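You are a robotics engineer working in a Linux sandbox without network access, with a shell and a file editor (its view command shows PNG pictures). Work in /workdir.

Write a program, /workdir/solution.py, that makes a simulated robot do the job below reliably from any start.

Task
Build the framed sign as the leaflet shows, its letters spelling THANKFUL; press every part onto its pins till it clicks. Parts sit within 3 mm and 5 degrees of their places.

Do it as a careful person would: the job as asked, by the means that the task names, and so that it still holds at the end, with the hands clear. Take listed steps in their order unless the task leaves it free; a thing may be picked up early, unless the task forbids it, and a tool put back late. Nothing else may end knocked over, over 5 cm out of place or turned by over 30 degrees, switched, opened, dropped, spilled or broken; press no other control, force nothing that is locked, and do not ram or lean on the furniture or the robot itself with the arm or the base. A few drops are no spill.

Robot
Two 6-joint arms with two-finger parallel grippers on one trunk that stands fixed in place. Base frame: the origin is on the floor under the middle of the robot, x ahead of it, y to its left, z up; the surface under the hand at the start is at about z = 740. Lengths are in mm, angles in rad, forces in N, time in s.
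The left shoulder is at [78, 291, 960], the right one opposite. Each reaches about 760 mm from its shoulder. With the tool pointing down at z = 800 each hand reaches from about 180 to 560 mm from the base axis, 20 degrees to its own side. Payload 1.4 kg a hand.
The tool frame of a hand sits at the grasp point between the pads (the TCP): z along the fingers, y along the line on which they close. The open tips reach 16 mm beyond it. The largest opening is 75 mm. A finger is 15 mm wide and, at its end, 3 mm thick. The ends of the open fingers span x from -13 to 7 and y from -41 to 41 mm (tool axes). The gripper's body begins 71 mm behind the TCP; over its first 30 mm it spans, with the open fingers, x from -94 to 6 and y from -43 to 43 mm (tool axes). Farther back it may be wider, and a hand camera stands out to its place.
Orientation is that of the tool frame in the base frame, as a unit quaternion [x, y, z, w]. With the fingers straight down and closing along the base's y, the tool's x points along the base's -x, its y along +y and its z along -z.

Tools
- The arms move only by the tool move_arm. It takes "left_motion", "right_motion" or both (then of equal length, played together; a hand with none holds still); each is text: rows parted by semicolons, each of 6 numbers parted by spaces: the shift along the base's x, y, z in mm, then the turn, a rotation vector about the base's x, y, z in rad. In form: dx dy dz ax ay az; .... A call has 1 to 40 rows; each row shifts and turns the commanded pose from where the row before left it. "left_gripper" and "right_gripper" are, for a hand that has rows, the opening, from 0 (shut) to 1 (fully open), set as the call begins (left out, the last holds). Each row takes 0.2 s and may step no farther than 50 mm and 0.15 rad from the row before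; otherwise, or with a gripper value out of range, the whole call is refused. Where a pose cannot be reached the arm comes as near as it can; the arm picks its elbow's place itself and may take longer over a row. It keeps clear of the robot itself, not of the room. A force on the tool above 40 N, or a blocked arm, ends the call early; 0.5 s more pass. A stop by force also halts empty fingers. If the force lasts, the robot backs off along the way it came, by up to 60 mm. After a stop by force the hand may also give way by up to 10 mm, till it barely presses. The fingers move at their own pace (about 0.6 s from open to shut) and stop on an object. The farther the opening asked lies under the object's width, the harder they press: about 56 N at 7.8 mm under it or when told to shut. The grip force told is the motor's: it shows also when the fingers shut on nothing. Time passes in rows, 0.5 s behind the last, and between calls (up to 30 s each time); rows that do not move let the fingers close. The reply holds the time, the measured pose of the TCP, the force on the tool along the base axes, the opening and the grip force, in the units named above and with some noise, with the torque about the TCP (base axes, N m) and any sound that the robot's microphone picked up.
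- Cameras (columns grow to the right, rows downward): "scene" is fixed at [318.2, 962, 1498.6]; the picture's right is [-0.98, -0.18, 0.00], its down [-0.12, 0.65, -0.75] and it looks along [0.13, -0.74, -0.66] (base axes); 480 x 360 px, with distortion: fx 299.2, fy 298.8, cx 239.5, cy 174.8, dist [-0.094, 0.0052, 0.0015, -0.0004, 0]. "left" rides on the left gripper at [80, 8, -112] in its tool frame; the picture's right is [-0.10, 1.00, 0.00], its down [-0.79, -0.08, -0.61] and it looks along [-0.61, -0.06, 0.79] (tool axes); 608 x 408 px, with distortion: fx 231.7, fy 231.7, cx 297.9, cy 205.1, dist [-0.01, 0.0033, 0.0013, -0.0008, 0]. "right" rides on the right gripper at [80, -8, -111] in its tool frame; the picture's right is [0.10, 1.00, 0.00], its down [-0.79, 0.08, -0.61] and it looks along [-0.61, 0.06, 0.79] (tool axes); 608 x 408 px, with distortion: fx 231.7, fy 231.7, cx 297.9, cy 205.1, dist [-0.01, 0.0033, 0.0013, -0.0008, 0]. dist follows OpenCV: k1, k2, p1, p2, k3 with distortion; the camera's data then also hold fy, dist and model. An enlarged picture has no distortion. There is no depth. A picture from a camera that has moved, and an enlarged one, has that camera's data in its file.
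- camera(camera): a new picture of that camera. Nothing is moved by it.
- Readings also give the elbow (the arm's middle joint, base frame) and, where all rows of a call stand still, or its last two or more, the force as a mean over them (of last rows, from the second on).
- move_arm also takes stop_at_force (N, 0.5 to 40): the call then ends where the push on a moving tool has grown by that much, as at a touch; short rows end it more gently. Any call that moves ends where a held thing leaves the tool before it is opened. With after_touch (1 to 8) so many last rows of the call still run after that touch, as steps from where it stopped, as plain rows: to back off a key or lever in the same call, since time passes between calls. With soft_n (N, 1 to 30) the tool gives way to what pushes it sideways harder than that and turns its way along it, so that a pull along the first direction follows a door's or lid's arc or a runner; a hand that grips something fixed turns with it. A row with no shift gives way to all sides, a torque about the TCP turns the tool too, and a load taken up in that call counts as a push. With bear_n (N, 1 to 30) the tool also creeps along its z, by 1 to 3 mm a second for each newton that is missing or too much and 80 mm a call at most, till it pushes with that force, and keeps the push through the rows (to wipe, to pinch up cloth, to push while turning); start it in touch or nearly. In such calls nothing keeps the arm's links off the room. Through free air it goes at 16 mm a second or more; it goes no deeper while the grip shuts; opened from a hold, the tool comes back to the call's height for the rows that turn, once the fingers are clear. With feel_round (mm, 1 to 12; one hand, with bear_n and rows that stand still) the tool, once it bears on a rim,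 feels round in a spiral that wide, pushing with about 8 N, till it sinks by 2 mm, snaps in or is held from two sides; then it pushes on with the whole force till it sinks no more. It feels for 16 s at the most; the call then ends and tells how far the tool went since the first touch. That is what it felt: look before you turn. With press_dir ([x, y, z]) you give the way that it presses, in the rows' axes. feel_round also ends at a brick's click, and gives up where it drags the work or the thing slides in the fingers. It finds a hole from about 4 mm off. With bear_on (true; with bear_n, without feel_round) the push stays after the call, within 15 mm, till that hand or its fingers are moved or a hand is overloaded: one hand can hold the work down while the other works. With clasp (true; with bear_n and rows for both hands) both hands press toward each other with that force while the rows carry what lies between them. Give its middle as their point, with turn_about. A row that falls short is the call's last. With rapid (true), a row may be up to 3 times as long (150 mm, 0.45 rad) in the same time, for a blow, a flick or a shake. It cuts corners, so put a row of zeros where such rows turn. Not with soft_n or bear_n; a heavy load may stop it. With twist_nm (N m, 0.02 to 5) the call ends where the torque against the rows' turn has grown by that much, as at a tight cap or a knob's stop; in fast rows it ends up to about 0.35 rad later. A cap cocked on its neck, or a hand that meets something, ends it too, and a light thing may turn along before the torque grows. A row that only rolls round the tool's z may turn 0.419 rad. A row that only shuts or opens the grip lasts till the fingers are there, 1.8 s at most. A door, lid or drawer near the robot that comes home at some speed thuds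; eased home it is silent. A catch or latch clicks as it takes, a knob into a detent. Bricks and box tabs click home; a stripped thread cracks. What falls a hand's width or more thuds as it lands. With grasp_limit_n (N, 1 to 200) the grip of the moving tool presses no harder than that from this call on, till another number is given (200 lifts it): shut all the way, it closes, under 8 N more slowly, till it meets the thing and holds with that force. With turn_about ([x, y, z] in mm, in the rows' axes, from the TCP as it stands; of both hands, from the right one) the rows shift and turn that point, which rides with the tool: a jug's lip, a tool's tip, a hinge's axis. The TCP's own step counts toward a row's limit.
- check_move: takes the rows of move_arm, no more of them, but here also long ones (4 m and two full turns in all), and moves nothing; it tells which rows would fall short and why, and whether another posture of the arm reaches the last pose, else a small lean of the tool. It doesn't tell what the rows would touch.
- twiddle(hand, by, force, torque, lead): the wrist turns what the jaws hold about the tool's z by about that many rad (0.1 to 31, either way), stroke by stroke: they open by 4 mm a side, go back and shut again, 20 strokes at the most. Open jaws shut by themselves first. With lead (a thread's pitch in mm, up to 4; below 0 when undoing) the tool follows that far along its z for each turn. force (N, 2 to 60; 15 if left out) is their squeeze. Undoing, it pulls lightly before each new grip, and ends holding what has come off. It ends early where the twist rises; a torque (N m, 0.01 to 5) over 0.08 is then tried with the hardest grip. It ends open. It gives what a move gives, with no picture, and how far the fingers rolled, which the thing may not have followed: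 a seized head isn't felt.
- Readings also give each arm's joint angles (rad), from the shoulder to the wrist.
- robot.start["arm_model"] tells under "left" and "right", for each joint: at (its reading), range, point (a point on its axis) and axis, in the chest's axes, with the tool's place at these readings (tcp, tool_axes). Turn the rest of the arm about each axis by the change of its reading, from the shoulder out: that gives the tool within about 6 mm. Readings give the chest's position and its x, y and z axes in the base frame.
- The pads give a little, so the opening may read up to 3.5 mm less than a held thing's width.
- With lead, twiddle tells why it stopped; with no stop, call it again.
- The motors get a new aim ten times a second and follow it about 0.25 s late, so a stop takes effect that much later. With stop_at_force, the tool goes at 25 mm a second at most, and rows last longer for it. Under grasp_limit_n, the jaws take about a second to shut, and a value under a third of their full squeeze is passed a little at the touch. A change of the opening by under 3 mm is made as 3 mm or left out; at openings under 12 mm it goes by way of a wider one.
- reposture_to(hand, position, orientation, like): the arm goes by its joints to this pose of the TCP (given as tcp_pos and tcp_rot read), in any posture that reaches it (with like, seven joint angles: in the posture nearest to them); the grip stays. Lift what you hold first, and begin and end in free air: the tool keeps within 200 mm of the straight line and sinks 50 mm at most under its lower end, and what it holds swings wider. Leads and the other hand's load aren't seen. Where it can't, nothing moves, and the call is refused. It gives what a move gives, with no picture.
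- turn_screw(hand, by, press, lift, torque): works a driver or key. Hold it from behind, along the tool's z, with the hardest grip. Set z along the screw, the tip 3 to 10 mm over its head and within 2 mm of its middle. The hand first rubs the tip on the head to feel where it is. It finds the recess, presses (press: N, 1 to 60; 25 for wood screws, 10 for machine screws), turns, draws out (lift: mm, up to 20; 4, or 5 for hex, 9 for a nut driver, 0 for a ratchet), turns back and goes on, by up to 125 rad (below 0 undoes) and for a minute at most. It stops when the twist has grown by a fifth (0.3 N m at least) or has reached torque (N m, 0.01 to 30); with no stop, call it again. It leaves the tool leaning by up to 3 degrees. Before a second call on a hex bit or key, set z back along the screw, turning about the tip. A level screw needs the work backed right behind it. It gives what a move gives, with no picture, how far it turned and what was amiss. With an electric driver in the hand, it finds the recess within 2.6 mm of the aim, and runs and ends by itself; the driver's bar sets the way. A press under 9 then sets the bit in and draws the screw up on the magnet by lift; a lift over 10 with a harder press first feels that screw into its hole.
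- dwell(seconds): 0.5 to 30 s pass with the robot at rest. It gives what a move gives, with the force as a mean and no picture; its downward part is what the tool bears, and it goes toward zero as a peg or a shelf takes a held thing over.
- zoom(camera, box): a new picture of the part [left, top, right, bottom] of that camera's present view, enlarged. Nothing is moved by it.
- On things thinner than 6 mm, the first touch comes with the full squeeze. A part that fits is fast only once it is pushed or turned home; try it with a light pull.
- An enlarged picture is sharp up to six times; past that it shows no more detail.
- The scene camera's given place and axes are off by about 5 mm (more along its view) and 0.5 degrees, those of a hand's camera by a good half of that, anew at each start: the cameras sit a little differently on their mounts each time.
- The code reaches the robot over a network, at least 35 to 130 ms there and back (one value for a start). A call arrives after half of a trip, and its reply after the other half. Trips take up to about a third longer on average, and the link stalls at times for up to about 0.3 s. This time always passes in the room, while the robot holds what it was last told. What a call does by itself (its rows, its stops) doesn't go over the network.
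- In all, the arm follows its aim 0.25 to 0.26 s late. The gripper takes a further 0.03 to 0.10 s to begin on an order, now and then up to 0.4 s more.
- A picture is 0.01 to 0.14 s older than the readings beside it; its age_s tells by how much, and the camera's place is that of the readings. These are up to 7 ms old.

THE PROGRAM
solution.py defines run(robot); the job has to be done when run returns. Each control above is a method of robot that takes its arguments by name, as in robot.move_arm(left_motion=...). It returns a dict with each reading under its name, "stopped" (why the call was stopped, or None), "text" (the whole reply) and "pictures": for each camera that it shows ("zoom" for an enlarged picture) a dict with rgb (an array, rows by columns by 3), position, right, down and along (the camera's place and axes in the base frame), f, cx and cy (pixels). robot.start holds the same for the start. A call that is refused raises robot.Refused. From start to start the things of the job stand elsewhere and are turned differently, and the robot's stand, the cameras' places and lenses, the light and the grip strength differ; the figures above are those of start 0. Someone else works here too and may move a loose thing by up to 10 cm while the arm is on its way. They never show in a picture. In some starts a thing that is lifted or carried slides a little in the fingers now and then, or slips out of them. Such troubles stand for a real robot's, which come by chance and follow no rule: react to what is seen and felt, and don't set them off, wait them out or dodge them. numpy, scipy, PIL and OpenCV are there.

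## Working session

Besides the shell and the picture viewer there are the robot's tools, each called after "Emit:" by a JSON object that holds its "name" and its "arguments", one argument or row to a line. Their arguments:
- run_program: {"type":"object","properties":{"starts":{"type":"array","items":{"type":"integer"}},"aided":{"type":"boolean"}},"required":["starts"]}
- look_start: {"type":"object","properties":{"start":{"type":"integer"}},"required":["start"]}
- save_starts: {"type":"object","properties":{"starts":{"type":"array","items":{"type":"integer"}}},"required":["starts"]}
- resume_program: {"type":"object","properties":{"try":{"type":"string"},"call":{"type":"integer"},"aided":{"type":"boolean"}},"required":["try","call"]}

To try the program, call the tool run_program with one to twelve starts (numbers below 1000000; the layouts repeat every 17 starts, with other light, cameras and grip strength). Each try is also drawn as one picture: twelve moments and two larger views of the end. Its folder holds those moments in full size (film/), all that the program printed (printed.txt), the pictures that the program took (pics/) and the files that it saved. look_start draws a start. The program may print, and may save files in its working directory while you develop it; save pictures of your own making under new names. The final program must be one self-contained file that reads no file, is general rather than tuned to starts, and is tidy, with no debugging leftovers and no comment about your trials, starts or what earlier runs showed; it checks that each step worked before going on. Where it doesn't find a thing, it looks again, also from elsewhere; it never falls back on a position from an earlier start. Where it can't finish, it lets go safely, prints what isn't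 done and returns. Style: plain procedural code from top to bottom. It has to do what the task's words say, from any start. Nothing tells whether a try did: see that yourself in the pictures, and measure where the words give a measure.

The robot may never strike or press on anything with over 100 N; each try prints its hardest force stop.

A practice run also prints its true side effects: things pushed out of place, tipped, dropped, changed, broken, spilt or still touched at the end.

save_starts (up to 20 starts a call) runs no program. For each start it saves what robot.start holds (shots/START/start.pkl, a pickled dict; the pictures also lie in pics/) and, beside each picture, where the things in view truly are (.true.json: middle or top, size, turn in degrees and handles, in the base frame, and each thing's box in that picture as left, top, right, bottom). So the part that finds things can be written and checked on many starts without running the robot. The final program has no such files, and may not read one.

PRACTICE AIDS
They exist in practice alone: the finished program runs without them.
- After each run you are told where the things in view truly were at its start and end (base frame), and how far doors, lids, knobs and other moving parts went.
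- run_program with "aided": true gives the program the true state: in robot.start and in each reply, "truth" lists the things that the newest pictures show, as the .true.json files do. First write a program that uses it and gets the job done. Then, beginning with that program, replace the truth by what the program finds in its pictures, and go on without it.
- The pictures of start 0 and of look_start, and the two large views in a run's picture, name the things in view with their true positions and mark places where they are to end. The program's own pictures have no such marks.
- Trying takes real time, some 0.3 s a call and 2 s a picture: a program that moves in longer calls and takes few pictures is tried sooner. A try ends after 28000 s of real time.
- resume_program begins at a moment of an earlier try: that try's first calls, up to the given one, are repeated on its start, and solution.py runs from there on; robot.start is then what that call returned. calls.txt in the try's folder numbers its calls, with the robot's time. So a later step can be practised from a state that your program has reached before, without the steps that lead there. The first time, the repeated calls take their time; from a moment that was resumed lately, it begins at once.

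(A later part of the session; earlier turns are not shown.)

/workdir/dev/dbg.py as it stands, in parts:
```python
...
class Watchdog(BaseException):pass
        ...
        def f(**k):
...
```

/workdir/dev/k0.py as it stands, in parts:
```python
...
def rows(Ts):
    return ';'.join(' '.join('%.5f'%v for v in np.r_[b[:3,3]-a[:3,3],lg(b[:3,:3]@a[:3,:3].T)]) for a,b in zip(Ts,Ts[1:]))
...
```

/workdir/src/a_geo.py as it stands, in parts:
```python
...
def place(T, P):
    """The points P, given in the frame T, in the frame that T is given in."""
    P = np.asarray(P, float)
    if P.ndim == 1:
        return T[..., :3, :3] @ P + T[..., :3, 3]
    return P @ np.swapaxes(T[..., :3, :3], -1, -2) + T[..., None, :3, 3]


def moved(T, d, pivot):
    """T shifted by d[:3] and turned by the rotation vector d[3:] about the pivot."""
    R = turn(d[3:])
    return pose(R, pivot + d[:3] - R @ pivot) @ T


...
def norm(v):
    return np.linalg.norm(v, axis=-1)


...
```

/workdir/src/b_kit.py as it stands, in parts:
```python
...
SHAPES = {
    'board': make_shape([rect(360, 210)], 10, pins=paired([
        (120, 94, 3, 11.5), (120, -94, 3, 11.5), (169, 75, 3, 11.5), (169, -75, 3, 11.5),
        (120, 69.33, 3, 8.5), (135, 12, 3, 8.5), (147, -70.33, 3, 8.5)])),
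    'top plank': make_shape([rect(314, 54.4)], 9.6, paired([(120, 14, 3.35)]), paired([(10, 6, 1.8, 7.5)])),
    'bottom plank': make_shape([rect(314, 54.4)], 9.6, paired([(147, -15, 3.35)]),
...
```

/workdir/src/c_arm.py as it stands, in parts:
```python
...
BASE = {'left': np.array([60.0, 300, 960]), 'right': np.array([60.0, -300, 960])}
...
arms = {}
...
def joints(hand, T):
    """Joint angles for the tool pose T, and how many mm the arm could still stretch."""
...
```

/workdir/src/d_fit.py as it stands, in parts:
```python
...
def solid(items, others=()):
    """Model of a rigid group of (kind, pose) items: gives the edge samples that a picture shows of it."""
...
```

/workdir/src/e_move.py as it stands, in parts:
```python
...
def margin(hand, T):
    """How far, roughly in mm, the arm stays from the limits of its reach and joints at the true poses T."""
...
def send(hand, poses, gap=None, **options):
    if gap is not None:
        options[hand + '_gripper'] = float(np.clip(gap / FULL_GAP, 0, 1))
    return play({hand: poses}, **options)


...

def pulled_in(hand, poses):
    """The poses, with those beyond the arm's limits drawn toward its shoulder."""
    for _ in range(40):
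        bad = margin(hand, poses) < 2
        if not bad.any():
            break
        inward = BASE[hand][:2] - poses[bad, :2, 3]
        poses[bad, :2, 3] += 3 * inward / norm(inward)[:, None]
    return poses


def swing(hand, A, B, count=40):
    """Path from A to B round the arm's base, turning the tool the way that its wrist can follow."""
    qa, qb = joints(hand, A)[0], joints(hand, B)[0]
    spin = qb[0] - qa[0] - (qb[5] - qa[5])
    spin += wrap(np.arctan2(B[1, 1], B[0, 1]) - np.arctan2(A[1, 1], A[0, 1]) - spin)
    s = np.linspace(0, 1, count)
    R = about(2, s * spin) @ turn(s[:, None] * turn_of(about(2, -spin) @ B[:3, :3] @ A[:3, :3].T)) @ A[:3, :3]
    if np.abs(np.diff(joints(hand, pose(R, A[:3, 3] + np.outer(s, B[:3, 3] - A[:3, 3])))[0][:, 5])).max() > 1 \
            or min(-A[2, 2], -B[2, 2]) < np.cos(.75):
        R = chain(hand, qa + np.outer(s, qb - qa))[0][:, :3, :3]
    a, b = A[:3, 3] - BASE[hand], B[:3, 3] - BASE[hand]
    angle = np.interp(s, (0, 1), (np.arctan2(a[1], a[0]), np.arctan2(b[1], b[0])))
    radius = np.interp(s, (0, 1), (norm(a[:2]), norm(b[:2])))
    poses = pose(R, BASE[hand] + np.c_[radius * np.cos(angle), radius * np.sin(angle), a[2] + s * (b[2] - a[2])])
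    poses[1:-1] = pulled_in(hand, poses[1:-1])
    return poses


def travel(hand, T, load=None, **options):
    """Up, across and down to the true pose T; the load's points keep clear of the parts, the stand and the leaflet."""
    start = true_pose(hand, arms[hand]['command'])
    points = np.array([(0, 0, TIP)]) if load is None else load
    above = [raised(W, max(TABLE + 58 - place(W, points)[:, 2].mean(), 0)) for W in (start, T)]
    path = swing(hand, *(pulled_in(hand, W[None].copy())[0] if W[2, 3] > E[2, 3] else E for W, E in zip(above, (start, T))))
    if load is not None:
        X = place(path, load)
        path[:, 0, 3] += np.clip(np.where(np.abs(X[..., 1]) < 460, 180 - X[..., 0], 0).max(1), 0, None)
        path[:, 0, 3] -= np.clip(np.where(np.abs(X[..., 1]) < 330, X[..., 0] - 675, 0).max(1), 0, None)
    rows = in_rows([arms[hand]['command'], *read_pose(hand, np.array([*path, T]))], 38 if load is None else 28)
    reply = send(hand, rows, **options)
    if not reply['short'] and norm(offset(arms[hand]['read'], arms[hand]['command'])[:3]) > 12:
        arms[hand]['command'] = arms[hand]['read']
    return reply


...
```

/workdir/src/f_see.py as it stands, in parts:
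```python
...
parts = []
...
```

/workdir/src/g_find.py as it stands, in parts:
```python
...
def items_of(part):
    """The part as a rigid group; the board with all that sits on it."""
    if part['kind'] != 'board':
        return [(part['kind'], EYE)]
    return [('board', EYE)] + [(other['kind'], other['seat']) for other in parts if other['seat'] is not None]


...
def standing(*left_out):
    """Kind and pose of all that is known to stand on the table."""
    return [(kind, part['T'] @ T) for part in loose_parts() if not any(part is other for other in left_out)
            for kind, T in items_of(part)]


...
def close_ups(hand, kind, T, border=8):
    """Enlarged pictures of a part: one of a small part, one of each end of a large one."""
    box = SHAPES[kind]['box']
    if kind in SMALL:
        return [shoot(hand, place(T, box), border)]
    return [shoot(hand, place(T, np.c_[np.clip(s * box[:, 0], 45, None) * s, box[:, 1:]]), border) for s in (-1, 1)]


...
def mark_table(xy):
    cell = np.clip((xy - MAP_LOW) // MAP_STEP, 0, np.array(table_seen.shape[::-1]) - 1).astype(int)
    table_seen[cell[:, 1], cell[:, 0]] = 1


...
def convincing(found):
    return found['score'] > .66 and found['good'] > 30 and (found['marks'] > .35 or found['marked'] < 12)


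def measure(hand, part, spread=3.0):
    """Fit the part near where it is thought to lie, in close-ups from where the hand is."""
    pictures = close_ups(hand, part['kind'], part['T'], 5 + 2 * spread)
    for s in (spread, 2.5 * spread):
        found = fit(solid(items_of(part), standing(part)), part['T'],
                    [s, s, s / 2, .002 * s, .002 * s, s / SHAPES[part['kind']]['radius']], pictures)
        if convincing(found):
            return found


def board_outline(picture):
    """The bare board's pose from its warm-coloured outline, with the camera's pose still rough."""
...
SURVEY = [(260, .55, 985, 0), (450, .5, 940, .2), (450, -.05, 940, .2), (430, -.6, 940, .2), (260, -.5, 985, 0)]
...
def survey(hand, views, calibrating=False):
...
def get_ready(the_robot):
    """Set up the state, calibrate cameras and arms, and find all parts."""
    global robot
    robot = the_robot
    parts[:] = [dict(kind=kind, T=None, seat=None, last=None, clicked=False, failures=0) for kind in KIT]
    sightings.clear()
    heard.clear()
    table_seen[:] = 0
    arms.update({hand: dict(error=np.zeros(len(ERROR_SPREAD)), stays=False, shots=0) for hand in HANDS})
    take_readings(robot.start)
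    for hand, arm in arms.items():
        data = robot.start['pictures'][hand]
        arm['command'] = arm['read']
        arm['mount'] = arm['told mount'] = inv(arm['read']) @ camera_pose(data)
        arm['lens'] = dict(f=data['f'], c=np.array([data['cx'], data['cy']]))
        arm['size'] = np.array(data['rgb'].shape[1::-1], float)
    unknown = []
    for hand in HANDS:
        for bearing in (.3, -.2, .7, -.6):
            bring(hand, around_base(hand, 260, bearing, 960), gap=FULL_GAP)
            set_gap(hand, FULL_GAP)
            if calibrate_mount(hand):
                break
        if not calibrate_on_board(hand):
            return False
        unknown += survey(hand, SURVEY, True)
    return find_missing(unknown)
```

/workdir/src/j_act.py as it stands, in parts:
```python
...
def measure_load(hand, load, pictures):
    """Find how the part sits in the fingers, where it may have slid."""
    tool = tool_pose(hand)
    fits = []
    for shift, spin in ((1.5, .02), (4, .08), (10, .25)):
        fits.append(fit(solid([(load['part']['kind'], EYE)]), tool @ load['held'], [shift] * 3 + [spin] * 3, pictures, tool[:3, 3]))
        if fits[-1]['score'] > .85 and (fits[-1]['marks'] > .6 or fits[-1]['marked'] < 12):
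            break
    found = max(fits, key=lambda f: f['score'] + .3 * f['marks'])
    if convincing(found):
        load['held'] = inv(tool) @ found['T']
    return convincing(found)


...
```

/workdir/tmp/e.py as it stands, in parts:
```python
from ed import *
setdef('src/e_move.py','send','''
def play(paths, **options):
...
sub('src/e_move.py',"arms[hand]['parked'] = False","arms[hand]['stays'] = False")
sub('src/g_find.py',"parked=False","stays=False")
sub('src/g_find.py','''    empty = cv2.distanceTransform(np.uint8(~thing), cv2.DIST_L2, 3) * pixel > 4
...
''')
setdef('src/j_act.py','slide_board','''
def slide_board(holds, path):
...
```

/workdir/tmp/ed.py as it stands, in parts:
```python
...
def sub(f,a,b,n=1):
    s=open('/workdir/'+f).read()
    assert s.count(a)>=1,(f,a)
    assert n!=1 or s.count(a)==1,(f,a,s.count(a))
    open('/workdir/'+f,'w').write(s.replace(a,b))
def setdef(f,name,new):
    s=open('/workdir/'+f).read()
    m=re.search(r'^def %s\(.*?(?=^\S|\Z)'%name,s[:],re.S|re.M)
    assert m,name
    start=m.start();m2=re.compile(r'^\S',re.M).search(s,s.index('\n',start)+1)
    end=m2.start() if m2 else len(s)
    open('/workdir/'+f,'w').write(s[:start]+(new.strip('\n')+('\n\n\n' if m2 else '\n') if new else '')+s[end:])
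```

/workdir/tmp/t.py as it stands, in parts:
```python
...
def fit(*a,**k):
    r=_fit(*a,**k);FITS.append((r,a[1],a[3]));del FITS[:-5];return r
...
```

```bash
cd /workdir && cat dev/dbg.py dev/full.py dev/mock.py dev/replay.py dev/show.py dev/tr.sh tmp/v.py tmp/ed.py; ls runs | tail -20; du -sh runs; df -h /workdir | tail -1
```

```text
# ================================================================ development aids
import pickle, time, traceback, types
np.set_printoptions(precision=2, suppress=True, linewidth=200)
LOG=[];DB={'n':0,'t':0.,'t0':time.time(),'truth':{},'lines':[]}
LIMITS=[400,700]
class Watchdog(BaseException):pass
def say(*a):
    DB['lines'].append('%d t%.0f '%(DB['n'],DB['t'])+' '.join(('%.2f'%v if isinstance(v,float) else str(v)) for v in a))
    open('trace.txt','a').write(DB['lines'][-1]+'\n')
def spy(real):
    def method(n):
        def f(**k):
            if DB['n']>LIMITS[0] or time.time()-DB['t0']>LIMITS[1]:raise Watchdog()
            r=getattr(real,n)(**k);DB['n']+=1;DB['t']=r.get('t',DB['t'])
            r2=dict(r);r2['pictures']={a:{**p,'rgb':cv2.imencode('.jpg',p['rgb'][:,:,::-1],[1,97,cv2.IMWRITE_JPEG_SAMPLING_FACTOR,cv2.IMWRITE_JPEG_SAMPLING_FACTOR_444])[1]} for a,p in r['pictures'].items()}
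            LOG.append((n,k,r2))
            if 'truth' in r:DB['truth']=r['truth']
            if n!='zoom':
                extra=[l for l in r['text'].split('\n') if not l.startswith(('t:','left_','right_','chest','truth','left joints allow','right joints allow')) and l.strip()]
                if extra: say('   >>',' | '.join(extra)[:330])
            return r
        return f
    LOG.append(('start',{},{k:v for k,v in real.start.items()}))
    return types.SimpleNamespace(start=real.start,Refused=real.Refused,**{n:method(n) for n in ('move_arm','zoom','dwell','camera','check_move')})
def watch(name,fmt):
    f=globals()[name]
    def g(*a,**k):
        r=f(*a,**k)
        try:say(name,*fmt(r,*a,**k))
        except Exception as e:say(name,'fmt error',repr(e))
        return r
    globals()[name]=g
def xyz(T): return None if T is None else '(%.1f %.1f %.1f %.1fd)'%(*T[:3,3],np.degrees(yaw_of(T)))
def six(d): return '[%.2f %.2f %.2f | %.2f %.2f %.2f]'%(*d[:3],*np.degrees(d[3:]))
def fs(f): return ('none',) if f is None else (f.get('kind',''),xyz(f['T']),'s%.2f m%.2f n%d'%(f['score'],f['marks'],f['count']),'lead %.2f'%f['lead'] if 'lead' in f else '')
def overlay(name,picture,items,others=()):
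    im=np.ascontiguousarray((255*(picture['pixels'][:,:,::-1]/255)**.7).astype(np.uint8));im[picture['mask']]//=2
    S=solid(items,others)(EYE,picture,5.)
    for u,kd in zip(project(picture,S[:,:3])[0],S[:,6]):
        cv2.circle(im,tuple(np.round(u*16).astype(int)),11,[(0,0,255),(0,255,0),(255,0,255),(0,255,255),(0,128,255),(255,255,0)][int(kd)],-1,cv2.LINE_AA,4)
    cv2.imwrite('o%04d_%s.jpg'%(DB['n'],name),im)
def state(): return dict(parts=parts,arms=arms,table_seen=table_seen,sightings=sightings)
def dump():
    pickle.dump(LOG,open('log.pkl','wb'));pickle.dump(state(),open('state.pkl','wb'))
def guarded(f,real):
    try:f(spy(real))
    except (Exception,Watchdog):
        tb=traceback.format_exc();open('tb.txt','w').write(tb);say(tb[-60:] if 'Watchdog' in tb[-40:] else tb[-700:]);print(DB['lines'][-1])
    dump();print('real %.0f s'%(time.time()-DB['t0']))
def checkpoint():
    pickle.dump(state(),open('ck%04d.pkl'%DB['n'],'wb'))
def resume(r):
    global robot
    import base64,zlib
    robot=r;s=pickle.loads(zlib.decompress(base64.b64decode(RESUME)))
    parts[:]=s['parts'];arms.update(s['arms']);sightings[:]=s['sightings'];table_seen[:]=s['table_seen']
    if 'left_tcp_pos' in r.start:take_readings(r.start)
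def find(kind): return [p for p in parts if p['kind']==kind][0]
def rd(hand,what=''):
    a=arms[hand];say(what,'true',xyz(tool_pose(hand)),'lag',six(offset(a['command'],a['read'])),'F',a['force'],'gap %.1f'%a['gap'])
def nm(p): return p['kind']
def wrapb(name,before):
    f=globals()[name]
    def g(*a,**k):
        before(*a,**k);return f(*a,**k)
    globals()[name]=g
def er(f): return (f['error']*(1,1,1,57,57,57)) if f and 'error' in f else ''
FITS=[]
_fit=fit
def fit(*a,**k):
    r=_fit(*a,**k);FITS.append((r,a[1],a[3]));del FITS[:-5];return r
def lastfit(name,items,save=False):
    r,guess,pics=FITS[-1]
    if save:overlay(name,pics[0],[(k,r['T']@T) for k,T in items])
    return (*fs(r),'mk',r['marked'],six(offset(guess,r['T'])),er(r))
watch('calibrate_mount',lambda r,h:(h,r,six(offset(arms[h]['told mount'],arms[h]['mount']))))
watch('best_fit',lambda r,*a:fs(r))
watch('take_stock',lambda r,h:(h,[nm(p) for p in missing()],[b.round().astype(int).tolist() for b in r[1]]))
watch('measure',lambda r,h,p,s:(nm(p),r is not None,*lastfit('measure',items_of(p),r is None)))
watch('measure_load',lambda r,h,l,pics:(r,*lastfit('load',[(nm(l['part']),EYE)],not r),'gap %.1f'%arms[h]['gap']))
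watch('measure_board',lambda r,h,l,seat,pics,sp:(r,*lastfit('board',items_of(parts[0]),not r),'rel',six(offset(EYE,inv(parts[0]['T']@seat)@tool_pose(h)@l['held']))))
watch('grab',lambda r,h,p,G,w:(nm(p),r,'gap %.1f of %.1f'%(arms[h]['gap'],w),six(offset(p['T']@G,tool_pose(h))) if p['T'] is not None else ''))
CUR={}
def rel(h):
    l=CUR.get('load');return six(offset(EYE,inv(parts[0]['T']@CUR['seat'])@tool_pose(h)@l['held'])) if l else ''
watch('push',lambda r,h,F:(F,rel(h),arms[h]['force']))
watch('line_up',lambda r,h,T,*a:(six(offset(T,tool_pose(h))),))
watch('press_with_fingertips',lambda r,h,p:(r,))
watch('still_held',lambda r,h,l:(r,'gap %.1f'%arms[h]['gap'])) if 0 else 0
wrapb('insert',lambda h,l,s:CUR.update(load=l,seat=s))
SUM=[]
def summ(s):SUM.append(s);return s
watch('insert',lambda r,h,l,s:(summ(nm(l['part']).upper()+('' if r and l['part']['clicked'] else '?' if r else '!')),))
watch('put_down',lambda r,h,l,s:(summ('c:'+nm(l['part'])+'!'*(not r)),xyz(s),xyz(l['part']['T'])))
watch('pick_up',lambda r,h,p,g:(summ('nopick:'+nm(p)) if r is None else 'ok',))
watch('rake',lambda r,h,p,hook,way:(summ('r:'+nm(p)+'!'*(not r)),xyz(p['T'])))
watch('slide_board',lambda r,holds,path:(summ('slide'+'!'*(not r)),xyz(path[-1]),xyz(parts[0]['T'])))
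wrapb('rake',lambda h,p,hook,way:say('== RAKE',h,nm(p),xyz(p['T']),'tilt %.2f'%np.arccos(-hook[2,2]),xyz(hook),way))
wrapb('pick_up',lambda h,p,g:say('== PICK',h,nm(p),xyz(p['T']),xyz(GRASPS[nm(p)]['G'][g]),'tilt %.2f'%np.arccos(-GRASPS[nm(p)]['G'][g][2,2])))
wrapb('slide_board',lambda holds,path:say('== SLIDE',[xyz(h['G'])+' t%.1f'%np.arccos(-h['G'][2,2]) for h in holds.values()],xyz(path[0]),xyz(path[-1])))
wrapb('board_at_home',lambda:None)
_fm=find_missing
def find_missing(*a):
    r=_fm(*a);checkpoint();return r
def main(r):
    if RESUME is None:build(r)
    else:
        resume(r)
        for p in parts:p.setdefault('clicked',False);p.setdefault('failures',0)
        globals()['get_ready']=lambda r:True
        build(r)
def run(r):
    guarded(main,r);print(' '.join(SUM).replace(' plank','').replace(' rail','R').replace(' sprig','S'))
"""Planner alone, with actions that always work."""
import sys,time;sys.path.insert(0,'/workdir/dev')
from replay import *
import solution as S
np.set_printoptions(precision=1,suppress=True)
def draw(name):
    im=cv2.resize(np.uint8(S.table_seen)*40+20,None,fx=5,fy=5,interpolation=cv2.INTER_NEAREST);im=cv2.cvtColor(im,cv2.COLOR_GRAY2BGR)
    for k,T in S.standing():
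        P=S.place(T,np.c_[S.SHAPES[k]['loops'][0],0*S.SHAPES[k]['loops'][0][:,0]])[:,:2]-S.MAP_LOW
        cv2.polylines(im,[P.astype(np.int32)],True,(0,255,255),2)
    im=im[100:1700,:800].transpose(1,0,2)[::-1,::-1].copy();cv2.putText(im,name,(10,50),0,1.6,(255,255,255),3);return im
def go(run,verbose=False,jitter=0):
    restore(run);log=[];ims=[draw(run)]
    for p in S.parts:
        p.update(clicked=False,failures=0);S.mark_table(S.place(p['T'],S.SHAPES[p['kind']]['cloud'])[:,:2])
    def note(s):
        log.append(s)
        if verbose:print('  ',s);ims.append(draw(s))
    def pick_up(hand,part,g):
        T=part['T'];part['T']=None;return dict(part=part,origin=T,g=g)
    def put_down(hand,load,spot):
        load['part']['T']=spot;note('c:'+load['part']['kind']+(' %s %s>%s'%(hand,S.xyz(load['origin']),S.xyz(spot)) if verbose else ''));return True
    def insert(hand,load,seat):
        load['part'].update(seat=seat,clicked=True);note(load['part']['kind'].upper()+(' '+hand if verbose else ''));return True
    def rake(hand,part,hook,way):
        way=way*min(1,(90 if part['kind'] in S.SMALL else 150)/S.norm(way))
        part['T']=S.pose(np.eye(3),way)@part['T']@S.flat(0,0,S.chance.normal()*(.3 if part['kind'] in S.SMALL else .05),0)
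        note('r:%s %d t%.1f'%(part['kind'],S.norm(way),np.arccos(-hook[2,2]))+(' %s %s'%(hand,way) if verbose else ''));return True
    def slide(holds,path):
        S.parts[0]['T']=path[-1];note('slide '+S.xyz(path[-1])+(' %s'%[S.xyz(h['G']) for h in holds.values()] if verbose else ''));return True
    S.pick_up,S.put_down,S.insert,S.rake,S.slide_board=pick_up,put_down,insert,rake,slide
    S.find_missing=lambda *a:True
    t=time.time();ok=all(S.work_on(step) for step in S.STEPS)
    print(run,ok,'%.0fs'%(time.time()-t),'carries',sum(l[:2]=='c:' for l in log),'rakes',sum(l[:2]=='r:' for l in log),'fail',[(p['kind'],p['failures']) for p in S.parts if p['failures']])
    if not verbose:print('    ',', '.join(log))
    return ims+[draw('end')]
if __name__=='__main__':
    import glob
    from mont import montage
    v=len(sys.argv)==2;ims=[]
    for s in sys.argv[1:]:
        run=[r for r in sorted(glob.glob('/workdir/runs/*_start%s/*.pkl'%s),key=lambda r:(-int(r.split('/')[-2][:3]),r)) if 'log' not in r and r.split('/')[-2][:3]>='012' and all(p['T'] is not None and p['seat'] is None for p in pickle.load(open(r,'rb'))['parts'])]
        if not run:print(s,'no state');continue
        run=run[0][14:]
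        r=go(run,v);ims+=r if v else [r[0],r[-1]]
    montage(ims[:24],4,'/workdir/tmp/m.png',(440,220))
"""Replay a logged run offline against the current code (valid while the same calls are made)."""
import pickle,cv2,types,numpy as np
def load(run):
    L=pickle.load(open('/workdir/runs/%s/log.pkl'%run,'rb'))
    return L
def dec(r):
    r=dict(r);r['pictures']={a:{**p,'rgb':(cv2.imdecode(p['rgb'],1)[:,:,::-1].copy() if p['rgb'].ndim<3 else p['rgb'])} for a,p in r['pictures'].items()};return r
def img(L,n):
    return list(dec(L[n][2])['pictures'].values())[0]['rgb'][:,:,::-1]
import sys;sys.path.insert(0,'/workdir')
import solution as S
def restore(run):
    s=pickle.load(open('/workdir/runs/'+(run if '/' in run else run+'/state.pkl'),'rb'));run=run.split('/')[0]
    S.parts[:]=s['parts'];S.arms.update(s['arms']);S.sightings[:]=s['sightings'];S.table_seen[:]=s['table_seen']
    S.say=lambda *a:print(*[('%.2f'%v if isinstance(v,float) else v) for v in a])
    return load(run)
def pic(L,n):
    name,k,r=L[n];hand=k['camera'];d=dec(r)['pictures']['zoom']
    gap=[L[i][2][hand+'_finger_gap'] for i in range(n) if hand+'_finger_gap' in L[i][2]][-1]
    cam=S.camera_pose(d)
    return S.aim(dict(hand=hand,pixels=d['rgb'].astype(np.float32),f=d['f'],c=np.array([d['cx'],d['cy']]),read=cam@S.inv(S.arms[hand]['told mount']),gap=gap))
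def over(picture,items,others=(),scale=1):
    im=np.ascontiguousarray((255*(picture['pixels'][:,:,::-1]/255)**.7).astype(np.uint8));im[picture['mask']]=(im[picture['mask']]*.7).astype(np.uint8)
    im=cv2.resize(im,None,fx=scale,fy=scale,interpolation=cv2.INTER_CUBIC)
    E=S.solid(items,others)(S.EYE,picture,5.)
    for u,kd in zip(S.project(picture,E[:,:3])[0],E[:,6]):
        cv2.circle(im,tuple(np.round(((u+.5)*scale-.5)*16).astype(int)),11,[(0,0,255),(0,255,0),(255,0,255),(0,255,255),(0,128,255),(255,255,0)][int(kd)],-1,cv2.LINE_AA,4)
    return im
class Stop(BaseException):pass
def fake(run,upto):
    L=load(run);st={'n':0}
    def method(name):
        def f(**k):
            st['n']+=1
            if st['n']>upto:raise Stop()
            assert L[st['n']][0]==name,(st['n'],name,L[st['n']][0])
            S.DB['n']=st['n']
            return dec(L[st['n']][2])
        return f
    S.say=lambda *a:print(S.DB['n'],*[('%.2f'%v if isinstance(v,float) else v) for v in a])
    return L,types.SimpleNamespace(start=L[0][2],Refused=ValueError,**{n:method(n) for n in('move_arm','zoom','dwell','camera')})
import sys,glob;sys.path.insert(0,'/workdir/dev')
from mont import *
run=sorted(glob.glob('/workdir/runs/'+sys.argv[1]+'*'))[-1]
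fs=sorted(glob.glob(run+'/o*.jpg'))
if len(sys.argv)>3: fs=[f for f in fs if int(sys.argv[2])<=int(f.split('/')[-1][1:5])<=int(sys.argv[3])]
ims=[]
for f in fs[:20]:
    im=cv2.imread(f);cv2.putText(im,f.split('/')[-1][1:-4],(5,28),0,1,(0,255,255),2);ims.append(im)
cols=2 if len(ims)<=4 else 3 if len(ims)<=9 else 4
montage(ims,cols,'/workdir/tmp/m.png',{2:(608,410),3:(480,324),4:(380,256)}[cols])
#!/bin/bash
# usage: tr.sh run from to
awk -v a=$2 -v b=$3 '$1>=a && $1<=b' /workdir/runs/$1/trace.txt | grep -v -e best_fit -e 'pick_up ok' -e 'take_stock [a-z]* \[\] \[\]' | sed -E 's/ t[0-9]+ / /; s/measure_/m_/; s/True +//; s/ +/ /g' | awk -v full=$4 '{ if(full=="") sub(/\] \[[0-9. ]+\]/,"]"); print}' | cut -c1-170
import sys;sys.path.insert(0,'dev')
from replay import *
from mont import montage
L=load(sys.argv[1]);ims=[]
for n in map(int,sys.argv[2:]):
    while L[n][0]!='zoom':n+=1
    im=np.ascontiguousarray((255*(img(L,n)/255)**.7).astype(np.uint8));cv2.putText(im,str(n),(5,28),0,1,(0,255,255),2);ims.append(im)
cols=2 if len(ims)<=4 else 3 if len(ims)<=9 else 4
montage(ims,cols,'/workdir/tmp/m.png',{2:(608,410),3:(480,324),4:(380,256)}[cols])
import re
def sub(f,a,b,n=1):
    s=open('/workdir/'+f).read()
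    assert s.count(a)>=1,(f,a)
    assert n!=1 or s.count(a)==1,(f,a,s.count(a))
    open('/workdir/'+f,'w').write(s.replace(a,b))
def setdef(f,name,new):
    s=open('/workdir/'+f).read()
    m=re.search(r'^def %s\(.*?(?=^\S|\Z)'%name,s[:],re.S|re.M)
    assert m,name
    start=m.start();m2=re.compile(r'^\S',re.M).search(s,s.index('\n',start)+1)
    end=m2.start() if m2 else len(s)
    open('/workdir/'+f,'w').write(s[:start]+(new.strip('\n')+('\n\n\n' if m2 else '\n') if new else '')+s[end:])
019_start3
019_start5
019_start6
019_start7
019_start9
020_start0
020_start10
020_start13
020_start14
020_start4
020_start5
020_start8
020_start9
021_start0
021_start14
021_start5
021_start7
021_start8
021_start9
022_start8
2.7G	runs
/dev/vda        252G  4.3G   77G   6% /
```

```bash
cd /workdir/tmp && cat > p1.py <<'E'
from ed import *
sub('src/g_find.py',"""        unknown += survey(hand, SURVEY, True)
""","""        mark_table(place(parts[0]['T'], SHAPES['board']['cloud'])[:, :2])
        unknown += survey(hand, SURVEY, True)
""")
setdef('src/e_move.py','pulled_in','''
def pulled_in(hand, poses, spare=2.0):
    """The poses, with those too near the arm's limits drawn toward its shoulder."""
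    spare = np.broadcast_to(spare, len(poses))
    for _ in range(40):
        bad = (margin(hand, poses) < 2) | (joints(hand, moved(poses, -arms[hand]['error'][12:18], BASE[hand]))[1] < spare)
        if not bad.any():
            break
        inward = BASE[hand][:2] - poses[bad, :2, 3]
        poses[bad, :2, 3] += 3 * inward / norm(inward)[:, None]
    return poses
''')
sub('src/e_move.py',"poses[1:-1] = pulled_in(hand, poses[1:-1])","poses[1:-1] = pulled_in(hand, poses[1:-1], np.minimum(2 + 60 * np.minimum(s, 1 - s), 16)[1:-1])")
sub('src/e_move.py',"    reply = send(hand, rows, **options)\n","    reply = send(hand, rows + rows[-1:] * (2 if margin(hand, T) > 14 else 5), **options)\n")
setdef('src/g_find.py','measure','''
def measure(hand, part, spread=3.0):
    """Fit the part near where it is thought to lie, in close-ups from where the hand is."""
    pictures, fits = close_ups(hand, part['kind'], part['T'], 5 + 2 * spread), []
    for s, rise in ((spread, spread / 2), (spread, .5), (2.5 * spread, spread), (2.5 * spread, .5)):
        fits.append(fit(solid(items_of(part), standing(part)), part['T'],
                        [s, s, rise, .002 * s, .002 * s, s / SHAPES[part['kind']]['radius']], pictures))
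        if certain(fits[-1]):
            break
    return max(filter(convincing, fits), key=merit, default=None)
''')
sub('src/g_find.py','''def measure(hand''','''def certain(found):
    return convincing(found) and found['score'] > .8 and (found['marks'] > .6 or found['marked'] < 12)


def merit(found):
    return found['score'] + .3 * found['marks']


def measure(hand''')
sub('src/j_act.py',"""        if fits[-1]['score'] > .85 and (fits[-1]['marks'] > .6 or fits[-1]['marked'] < 12):
            break
    found = max(fits, key=lambda f: f['score'] + .3 * f['marks'])
""","""        if certain(fits[-1]):
            break
    found = max(fits, key=merit)
""")
E
python p1.py && cd .. && (cat dev/full.py; echo "LIMITS[:]=[1300,3000]") > tmp/t.py && ./mk.sh tmp/t.py && grep -n "measure " runs/021_start7/trace.txt | grep False | head
```

```text
58:120 t114 measure short rail False  (321.3 -324.7 743.5 96.2d) s0.85 m0.10 n438  mk 32 [2.35 4.60 3.47 | 0.31 -0.95 0.03] [0.06 0.28 0.25 0.17 0.14 0.02]
65:128 t127 measure short rail False  (321.4 -326.7 744.0 95.8d) s0.89 m0.12 n380  mk 16 [2.75 3.20 3.97 | 0.31 -1.21 -0.43] [0.07 0.48 0.23 0.24 0.11 0.03]
72:136 t140 measure short rail False  (321.3 -326.1 744.6 95.9d) s0.88 m0.12 n380  mk 16 [2.81 3.79 4.60 | 0.32 -1.32 -0.38] [0.07 0.47 0.23 0.24 0.11 0.03]
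```

Emit:
{"name": "run_program", "arguments": {
  "starts": [0,5,9,8,7,14]
}}

```text
start 0: the program ran to its end; ended at 726 s after 554 calls; force stops 0; side effects: none; picture: runs/023_start0/film.png
truly, at the start (base frame, mm): sign board middle [358.0, 26.0, 751.0], turned -1.0 degrees; two-pin plank middle [548.0, 325.0, 749.0], turned -97.0 degrees; four-pin plank middle [648.0, 372.0, 749.0], turned -93.0 degrees; word plank middle [640.0, -32.0, 753.0], turned -108.0 degrees; long frame rail middle [437.0, 464.0, 753.0], turned -86.0 degrees; long frame rail middle [309.0, 489.0, 753.0], turned 104.0 degrees; short frame rail middle [549.0, -345.0, 753.0], turned 0.0 degrees; short frame rail middle [717.0, -265.0, 753.0], turned -80.0 degrees; t-shaped letter middle [600.0, -600.0, 745.0], turned -89.0 degrees; h-shaped letter middle [380.0, -345.0, 745.0], turned 124.0 degrees; a-shaped letter middle [439.0, -165.0, 745.0], turned -146.0 degrees; n-shaped letter middle [211.0, -279.0, 745.0], turned 139.0 degrees; k-shaped letter middle [281.0, -133.0, 745.0], turned -164.0 degrees; f-shaped letter middle [323.0, -211.0, 745.0], turned 89.0 degrees; u-shaped letter middle [668.0, -470.0, 745.0], turned -36.0 degrees; l-shaped letter middle [805.0, -347.0, 745.0], turned -86.0 degrees
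truly, at the end (base frame, mm): sign board middle [333.0, -35.0, 751.0], turned -90.0 degrees; two-pin plank middle [389.0, -35.0, 759.0], turned -90.0 degrees; four-pin plank middle [278.0, -35.0, 759.0], turned -90.0 degrees; word plank middle [333.0, -35.0, 763.0], turned -90.0 degrees; long frame rail middle [523.0, 318.0, 751.0], turned -159.0 degrees; long frame rail middle [239.0, -36.0, 764.0], turned -90.0 degrees; short frame rail middle [549.0, -345.0, 753.0], turned 0.0 degrees; short frame rail middle [717.0, -265.0, 753.0], turned -80.0 degrees; t-shaped letter middle [600.0, -600.0, 745.0], turned -89.0 degrees; h-shaped letter middle [380.0, -345.0, 745.0], turned 124.0 degrees; a-shaped letter middle [417.0, -286.0, 745.0], turned -167.0 degrees; n-shaped letter middle [211.0, -279.0, 745.0], turned 139.0 degrees; k-shaped letter middle [318.0, -289.0, 745.0], turned 109.0 degrees; f-shaped letter middle [379.0, -409.0, 745.0], turned 157.0 degrees; u-shaped letter middle [668.0, -470.0, 745.0], turned -36.0 degrees; l-shaped letter middle [805.0, -347.0, 745.0], turned -86.0 degrees
Not done: long rail, short rail, short rail, T, H, A, N, K, F, U, L, left sprig, right sprig, heart
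real 730 s
c:A c:K c:F! c:F slide TOP PLANK r:bottom BOTTOM PLANK r:word WORD PLANK LONG RAIL LONG RAIL!

start 5: the program ran to its end; ended at 1001 s after 776 calls; force stops 0; side effects: none; picture: runs/023_start5/film.png
truly, at the start (base frame, mm): sign board middle [500.0, 0.0, 751.0], turned -90.0 degrees; two-pin plank middle [536.0, 424.0, 749.0], turned -92.0 degrees; four-pin plank middle [640.0, 442.0, 749.0], turned -87.0 degrees; word plank middle [691.0, -59.0, 753.0], turned -96.0 degrees; long frame rail middle [460.0, 364.0, 753.0], turned 91.0 degrees; long frame rail middle [310.0, 404.0, 753.0], turned -90.0 degrees; short frame rail middle [683.0, -263.0, 753.0], turned -99.0 degrees; short frame rail middle [392.0, -620.0, 753.0], turned 117.0 degrees; t-shaped letter middle [718.0, -399.0, 745.0], turned -28.0 degrees; h-shaped letter middle [536.0, -465.0, 745.0], turned -119.0 degrees; a-shaped letter middle [390.0, -387.0, 745.0], turned 79.0 degrees; n-shaped letter middle [459.0, -371.0, 745.0], turned -166.0 degrees; k-shaped letter middle [407.0, -263.0, 745.0], turned -12.0 degrees; f-shaped letter middle [322.0, -117.0, 745.0], turned 106.0 degrees; u-shaped letter middle [312.0, -395.0, 745.0], turned 147.0 degrees; l-shaped letter middle [590.0, -346.0, 745.0], turned -145.0 degrees
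truly, at the end (base frame, mm): sign board middle [341.0, -29.0, 751.0], turned -89.0 degrees; two-pin plank middle [396.0, -28.0, 759.0], turned -89.0 degrees; four-pin plank middle [285.0, -30.0, 759.0], turned -89.0 degrees; word plank middle [341.0, -29.0, 763.0], turned -88.0 degrees; long frame rail middle [247.0, -31.0, 764.0], turned -89.0 degrees; long frame rail middle [435.0, -27.0, 764.0], turned 91.0 degrees; short frame rail middle [336.0, 140.0, 764.0], turned -89.0 degrees; short frame rail middle [345.0, -198.0, 764.0], turned 91.0 degrees; t-shaped letter middle [337.0, 104.0, 774.0], turned -88.0 degrees; h-shaped letter middle [338.0, 66.0, 774.0], turned -88.0 degrees; a-shaped letter middle [339.0, 28.0, 774.0], turned -88.0 degrees; n-shaped letter middle [340.0, -10.0, 774.0], turned -88.0 degrees; k-shaped letter middle [341.0, -48.0, 774.0], turned -88.0 degrees; f-shaped letter middle [342.0, -86.0, 774.0], turned -88.0 degrees; u-shaped letter middle [343.0, -124.0, 774.0], turned -87.0 degrees; l-shaped letter middle [344.0, -162.0, 774.0], turned -88.0 degrees
The sign is built.
real 1205 s
c:F c:leftS slide TOP PLANK r:bottom BOTTOM PLANK r:word WORD PLANK LONG RAIL LONG RAIL SHORT RAIL c:shortR SHORT RAIL N A H c:T T U F L c:K K RIGHT SPRIG LEFT SPRIG r:heart HEART

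start 9: the program ran to its end; ended at 945 s after 745 calls; force stops 0; side effects: none; picture: runs/023_start9/film.png
truly, at the start (base frame, mm): sign board middle [415.0, -37.0, 751.0], turned -164.0 degrees; two-pin plank middle [508.0, 331.0, 749.0], turned -91.0 degrees; four-pin plank middle [624.0, 291.0, 749.0], turned 89.0 degrees; word plank middle [702.0, -77.0, 753.0], turned -89.0 degrees; long frame rail middle [312.0, 462.0, 753.0], turned 94.0 degrees; long frame rail middle [397.0, 433.0, 753.0], turned -87.0 degrees; short frame rail middle [473.0, -378.0, 753.0], turned 0.0 degrees; short frame rail middle [596.0, -330.0, 753.0], turned 2.0 degrees; t-shaped letter middle [313.0, -448.0, 745.0], turned 70.0 degrees; h-shaped letter middle [527.0, -375.0, 745.0], turned 143.0 degrees; a-shaped letter middle [677.0, -354.0, 745.0], turned -62.0 degrees; n-shaped letter middle [386.0, -356.0, 745.0], turned -111.0 degrees; k-shaped letter middle [534.0, -249.0, 745.0], turned 103.0 degrees; u-shaped letter middle [410.0, -289.0, 745.0], turned -101.0 degrees; l-shaped letter middle [245.0, -611.0, 745.0], turned -137.0 degrees; olive sprig middle [393.0, 233.0, 745.0], turned 175.0 degrees
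truly, at the end (base frame, mm): sign board middle [334.0, -33.0, 751.0], turned -91.0 degrees; two-pin plank middle [389.0, -34.0, 759.0], turned -91.0 degrees; four-pin plank middle [279.0, -32.0, 759.0], turned -91.0 degrees; word plank middle [334.0, -33.0, 763.0], turned -91.0 degrees; long frame rail middle [428.0, -35.0, 764.0], turned -91.0 degrees; long frame rail middle [240.0, -31.0, 764.0], turned 89.0 degrees; short frame rail middle [330.0, -202.0, 764.0], turned 89.0 degrees; short frame rail middle [338.0, 136.0, 764.0], turned -91.0 degrees; t-shaped letter middle [337.0, 100.0, 774.0], turned -91.0 degrees; h-shaped letter middle [336.0, 62.0, 774.0], turned -91.0 degrees; a-shaped letter middle [335.0, 24.0, 774.0], turned -91.0 degrees; n-shaped letter middle [334.0, -14.0, 774.0], turned -91.0 degrees; k-shaped letter middle [334.0, -52.0, 774.0], turned -91.0 degrees; f-shaped letter middle [333.0, -90.0, 774.0], turned -91.0 degrees; u-shaped letter middle [332.0, -128.0, 774.0], turned -91.0 degrees; l-shaped letter middle [331.0, -166.0, 774.0], turned -91.0 degrees
The sign is built.
real 1117 s
slide TOP PLANK r:bottom BOTTOM PLANK r:word r:word WORD PLANK LONG RAIL LONG RAIL SHORT RAIL r:shortR SHORT RAIL N H T r:A A U K L c:F F RIGHT SPRIG c:leftS LEFT SPRIG HEART

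start 8: the program ran to its end; ended at 1248 s after 940 calls; force stops 11, the hardest at 78 N; side effects: none; picture: runs/023_start8/film.png
truly, at the start (base frame, mm): sign board middle [504.0, 19.0, 751.0], turned -92.0 degrees; two-pin plank middle [546.0, 392.0, 749.0], turned -91.0 degrees; four-pin plank middle [743.0, 353.0, 749.0], turned 72.0 degrees; word plank middle [670.0, 0.0, 753.0], turned -90.0 degrees; long frame rail middle [341.0, 505.0, 753.0], turned 117.0 degrees; long frame rail middle [474.0, 425.0, 753.0], turned -84.0 degrees; short frame rail middle [389.0, -354.0, 753.0], turned -91.0 degrees; short frame rail middle [616.0, -338.0, 753.0], turned 0.0 degrees; t-shaped letter middle [348.0, -33.0, 745.0], turned -106.0 degrees; h-shaped letter middle [559.0, -294.0, 745.0], turned 174.0 degrees; a-shaped letter middle [395.0, -435.0, 745.0], turned -28.0 degrees; n-shaped letter middle [430.0, -239.0, 745.0], turned 113.0 degrees; k-shaped letter middle [300.0, -159.0, 745.0], turned 49.0 degrees; f-shaped letter middle [227.0, -235.0, 745.0], turned -92.0 degrees; u-shaped letter middle [244.0, -313.0, 745.0], turned 22.0 degrees; l-shaped letter middle [587.0, -525.0, 745.0], turned -91.0 degrees
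truly, at the end (base frame, mm): sign board middle [340.0, -29.0, 751.0], turned -87.0 degrees; two-pin plank middle [395.0, -26.0, 759.0], turned -87.0 degrees; four-pin plank middle [285.0, -32.0, 759.0], turned -87.0 degrees; word plank middle [340.0, -29.0, 763.0], turned -87.0 degrees; long frame rail middle [246.0, -34.0, 764.0], turned -87.0 degrees; long frame rail middle [434.0, -24.0, 764.0], turned 93.0 degrees; short frame rail middle [350.0, -198.0, 764.0], turned -87.0 degrees; short frame rail middle [331.0, 140.0, 764.0], turned -87.0 degrees; t-shaped letter middle [333.0, 104.0, 774.0], turned -87.0 degrees; h-shaped letter middle [335.0, 66.0, 774.0], turned -87.0 degrees; a-shaped letter middle [337.0, 28.0, 774.0], turned -86.0 degrees; n-shaped letter middle [339.0, -10.0, 774.0], turned 93.0 degrees; k-shaped letter middle [341.0, -48.0, 774.0], turned -86.0 degrees; f-shaped letter middle [343.0, -86.0, 774.0], turned -87.0 degrees; u-shaped letter middle [345.0, -124.0, 774.0], turned -85.0 degrees; l-shaped letter middle [347.0, -162.0, 774.0], turned -87.0 degrees
The sign is built.
real 1561 s
c:T c:N c:K c:F slide TOP PLANK r:bottom BOTTOM PLANK r:word WORD PLANK LONG RAIL LONG RAIL SHORT RAIL c:H r:shortR SHORT RAIL N T H c:A A K F nopick:U U nopick:L nopick:L nopick:L nopick:L L RIGHT SPRIG c:leftS LEFT SPRIG nopick:heart c:heart HEART

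start 7: the program ran to its end; ended at 1404 s after 1066 calls; force stops 0; side effects: none; picture: runs/023_start7/film.png
truly, at the start (base frame, mm): sign board middle [388.0, -47.0, 751.0], turned -10.0 degrees; two-pin plank middle [565.0, 358.0, 749.0], turned -92.0 degrees; four-pin plank middle [666.0, 322.0, 749.0], turned -90.0 degrees; word plank middle [654.0, -16.0, 753.0], turned -100.0 degrees; long frame rail middle [325.0, 382.0, 753.0], turned 122.0 degrees; long frame rail middle [488.0, 390.0, 753.0], turned -91.0 degrees; short frame rail middle [321.0, -331.0, 753.0], turned 6.0 degrees; short frame rail middle [746.0, -319.0, 753.0], turned 172.0 degrees; t-shaped letter middle [426.0, -489.0, 745.0], turned -110.0 degrees; h-shaped letter middle [522.0, -481.0, 745.0], turned -119.0 degrees; a-shaped letter middle [246.0, -413.0, 745.0], turned 73.0 degrees; n-shaped letter middle [533.0, -319.0, 745.0], turned -173.0 degrees; k-shaped letter middle [431.0, -679.0, 745.0], turned -7.0 degrees; f-shaped letter middle [651.0, -348.0, 745.0], turned 80.0 degrees; u-shaped letter middle [399.0, -364.0, 745.0], turned -50.0 degrees; l-shaped letter middle [575.0, -246.0, 745.0], turned -40.0 degrees
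truly, at the end (base frame, mm): sign board middle [334.0, -37.0, 751.0], turned -91.0 degrees; two-pin plank middle [389.0, -38.0, 759.0], turned -91.0 degrees; four-pin plank middle [279.0, -36.0, 759.0], turned -91.0 degrees; word plank middle [334.0, -37.0, 763.0], turned -91.0 degrees; long frame rail middle [428.0, -39.0, 764.0], turned 88.0 degrees; long frame rail middle [240.0, -35.0, 764.0], turned 89.0 degrees; short frame rail middle [330.0, -206.0, 764.0], turned 89.0 degrees; short frame rail middle [338.0, 132.0, 764.0], turned 88.0 degrees; t-shaped letter middle [337.0, 96.0, 774.0], turned -92.0 degrees; h-shaped letter middle [336.0, 58.0, 774.0], turned 88.0 degrees; a-shaped letter middle [335.0, 20.0, 774.0], turned -91.0 degrees; n-shaped letter middle [334.0, -18.0, 774.0], turned -92.0 degrees; k-shaped letter middle [333.0, -56.0, 774.0], turned -92.0 degrees; f-shaped letter middle [332.0, -94.0, 774.0], turned -91.0 degrees; u-shaped letter middle [331.0, -132.0, 774.0], turned -92.0 degrees; l-shaped letter middle [331.0, -170.0, 774.0], turned -91.0 degrees
The sign is built.
real 1796 s
c:shortR c:leftS slide TOP PLANK r:bottom BOTTOM PLANK r:word WORD PLANK LONG RAIL c:longR LONG RAIL! c:longR LONG RAIL! c:longR LONG RAIL! c:longR LONG RAIL! c:longR LONG RAIL! nopick:longR LONG RAIL SHORT RAIL c:L c:F! r:shortR SHORT RAIL N A H T L F U c:K K LEFT SPRIG RIGHT SPRIG r:heart HEART

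start 14: the program ran to its end; ended at 1250 s after 964 calls; force stops 0; side effects: none; picture: runs/023_start14/film.png
truly, at the start (base frame, mm): sign board middle [432.0, -5.0, 751.0], turned 8.0 degrees; two-pin plank middle [542.0, 403.0, 749.0], turned -88.0 degrees; four-pin plank middle [638.0, 369.0, 749.0], turned -96.0 degrees; word plank middle [688.0, 6.0, 753.0], turned -91.0 degrees; long frame rail middle [246.0, 506.0, 753.0], turned -107.0 degrees; long frame rail middle [458.0, 342.0, 753.0], turned -95.0 degrees; short frame rail middle [542.0, -290.0, 753.0], turned -11.0 degrees; short frame rail middle [610.0, -348.0, 753.0], turned -1.0 degrees; t-shaped letter middle [729.0, -390.0, 745.0], turned 119.0 degrees; h-shaped letter middle [424.0, -176.0, 745.0], turned 119.0 degrees; a-shaped letter middle [439.0, -416.0, 745.0], turned 176.0 degrees; n-shaped letter middle [418.0, -271.0, 745.0], turned 53.0 degrees; k-shaped letter middle [438.0, -547.0, 745.0], turned -166.0 degrees; f-shaped letter middle [636.0, -514.0, 745.0], turned -99.0 degrees; u-shaped letter middle [348.0, -191.0, 745.0], turned 167.0 degrees; l-shaped letter middle [770.0, -302.0, 745.0], turned 4.0 degrees
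truly, at the end (base frame, mm): sign board middle [333.0, -34.0, 751.0], turned 89.0 degrees; two-pin plank middle [278.0, -33.0, 759.0], turned 89.0 degrees; four-pin plank middle [388.0, -35.0, 759.0], turned 89.0 degrees; word plank middle [333.0, -34.0, 763.0], turned 89.0 degrees; long frame rail middle [427.0, -36.0, 764.0], turned 89.0 degrees; long frame rail middle [239.0, -33.0, 764.0], turned 89.0 degrees; short frame rail middle [331.0, -203.0, 764.0], turned 89.0 degrees; short frame rail middle [336.0, 135.0, 764.0], turned -91.0 degrees; t-shaped letter middle [331.0, -167.0, 774.0], turned 89.0 degrees; h-shaped letter middle [332.0, -129.0, 774.0], turned -91.0 degrees; a-shaped letter middle [332.0, -91.0, 774.0], turned 90.0 degrees; n-shaped letter middle [333.0, -53.0, 774.0], turned 89.0 degrees; k-shaped letter middle [333.0, -15.0, 774.0], turned 89.0 degrees; f-shaped letter middle [334.0, 23.0, 774.0], turned 89.0 degrees; u-shaped letter middle [334.0, 61.0, 774.0], turned 89.0 degrees; l-shaped letter middle [335.0, 99.0, 774.0], turned 89.0 degrees
Not done: left sprig
real 1593 s
c:longR c:H c:U slide TOP PLANK r:bottom BOTTOM PLANK r:word WORD PLANK LONG RAIL LONG RAIL SHORT RAIL r:shortR SHORT RAIL N H c:A A r:T r:T T U c:K K r:F F r:L r:L L RIGHT SPRIG c:leftS LEFT SPRIG? HEART
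```

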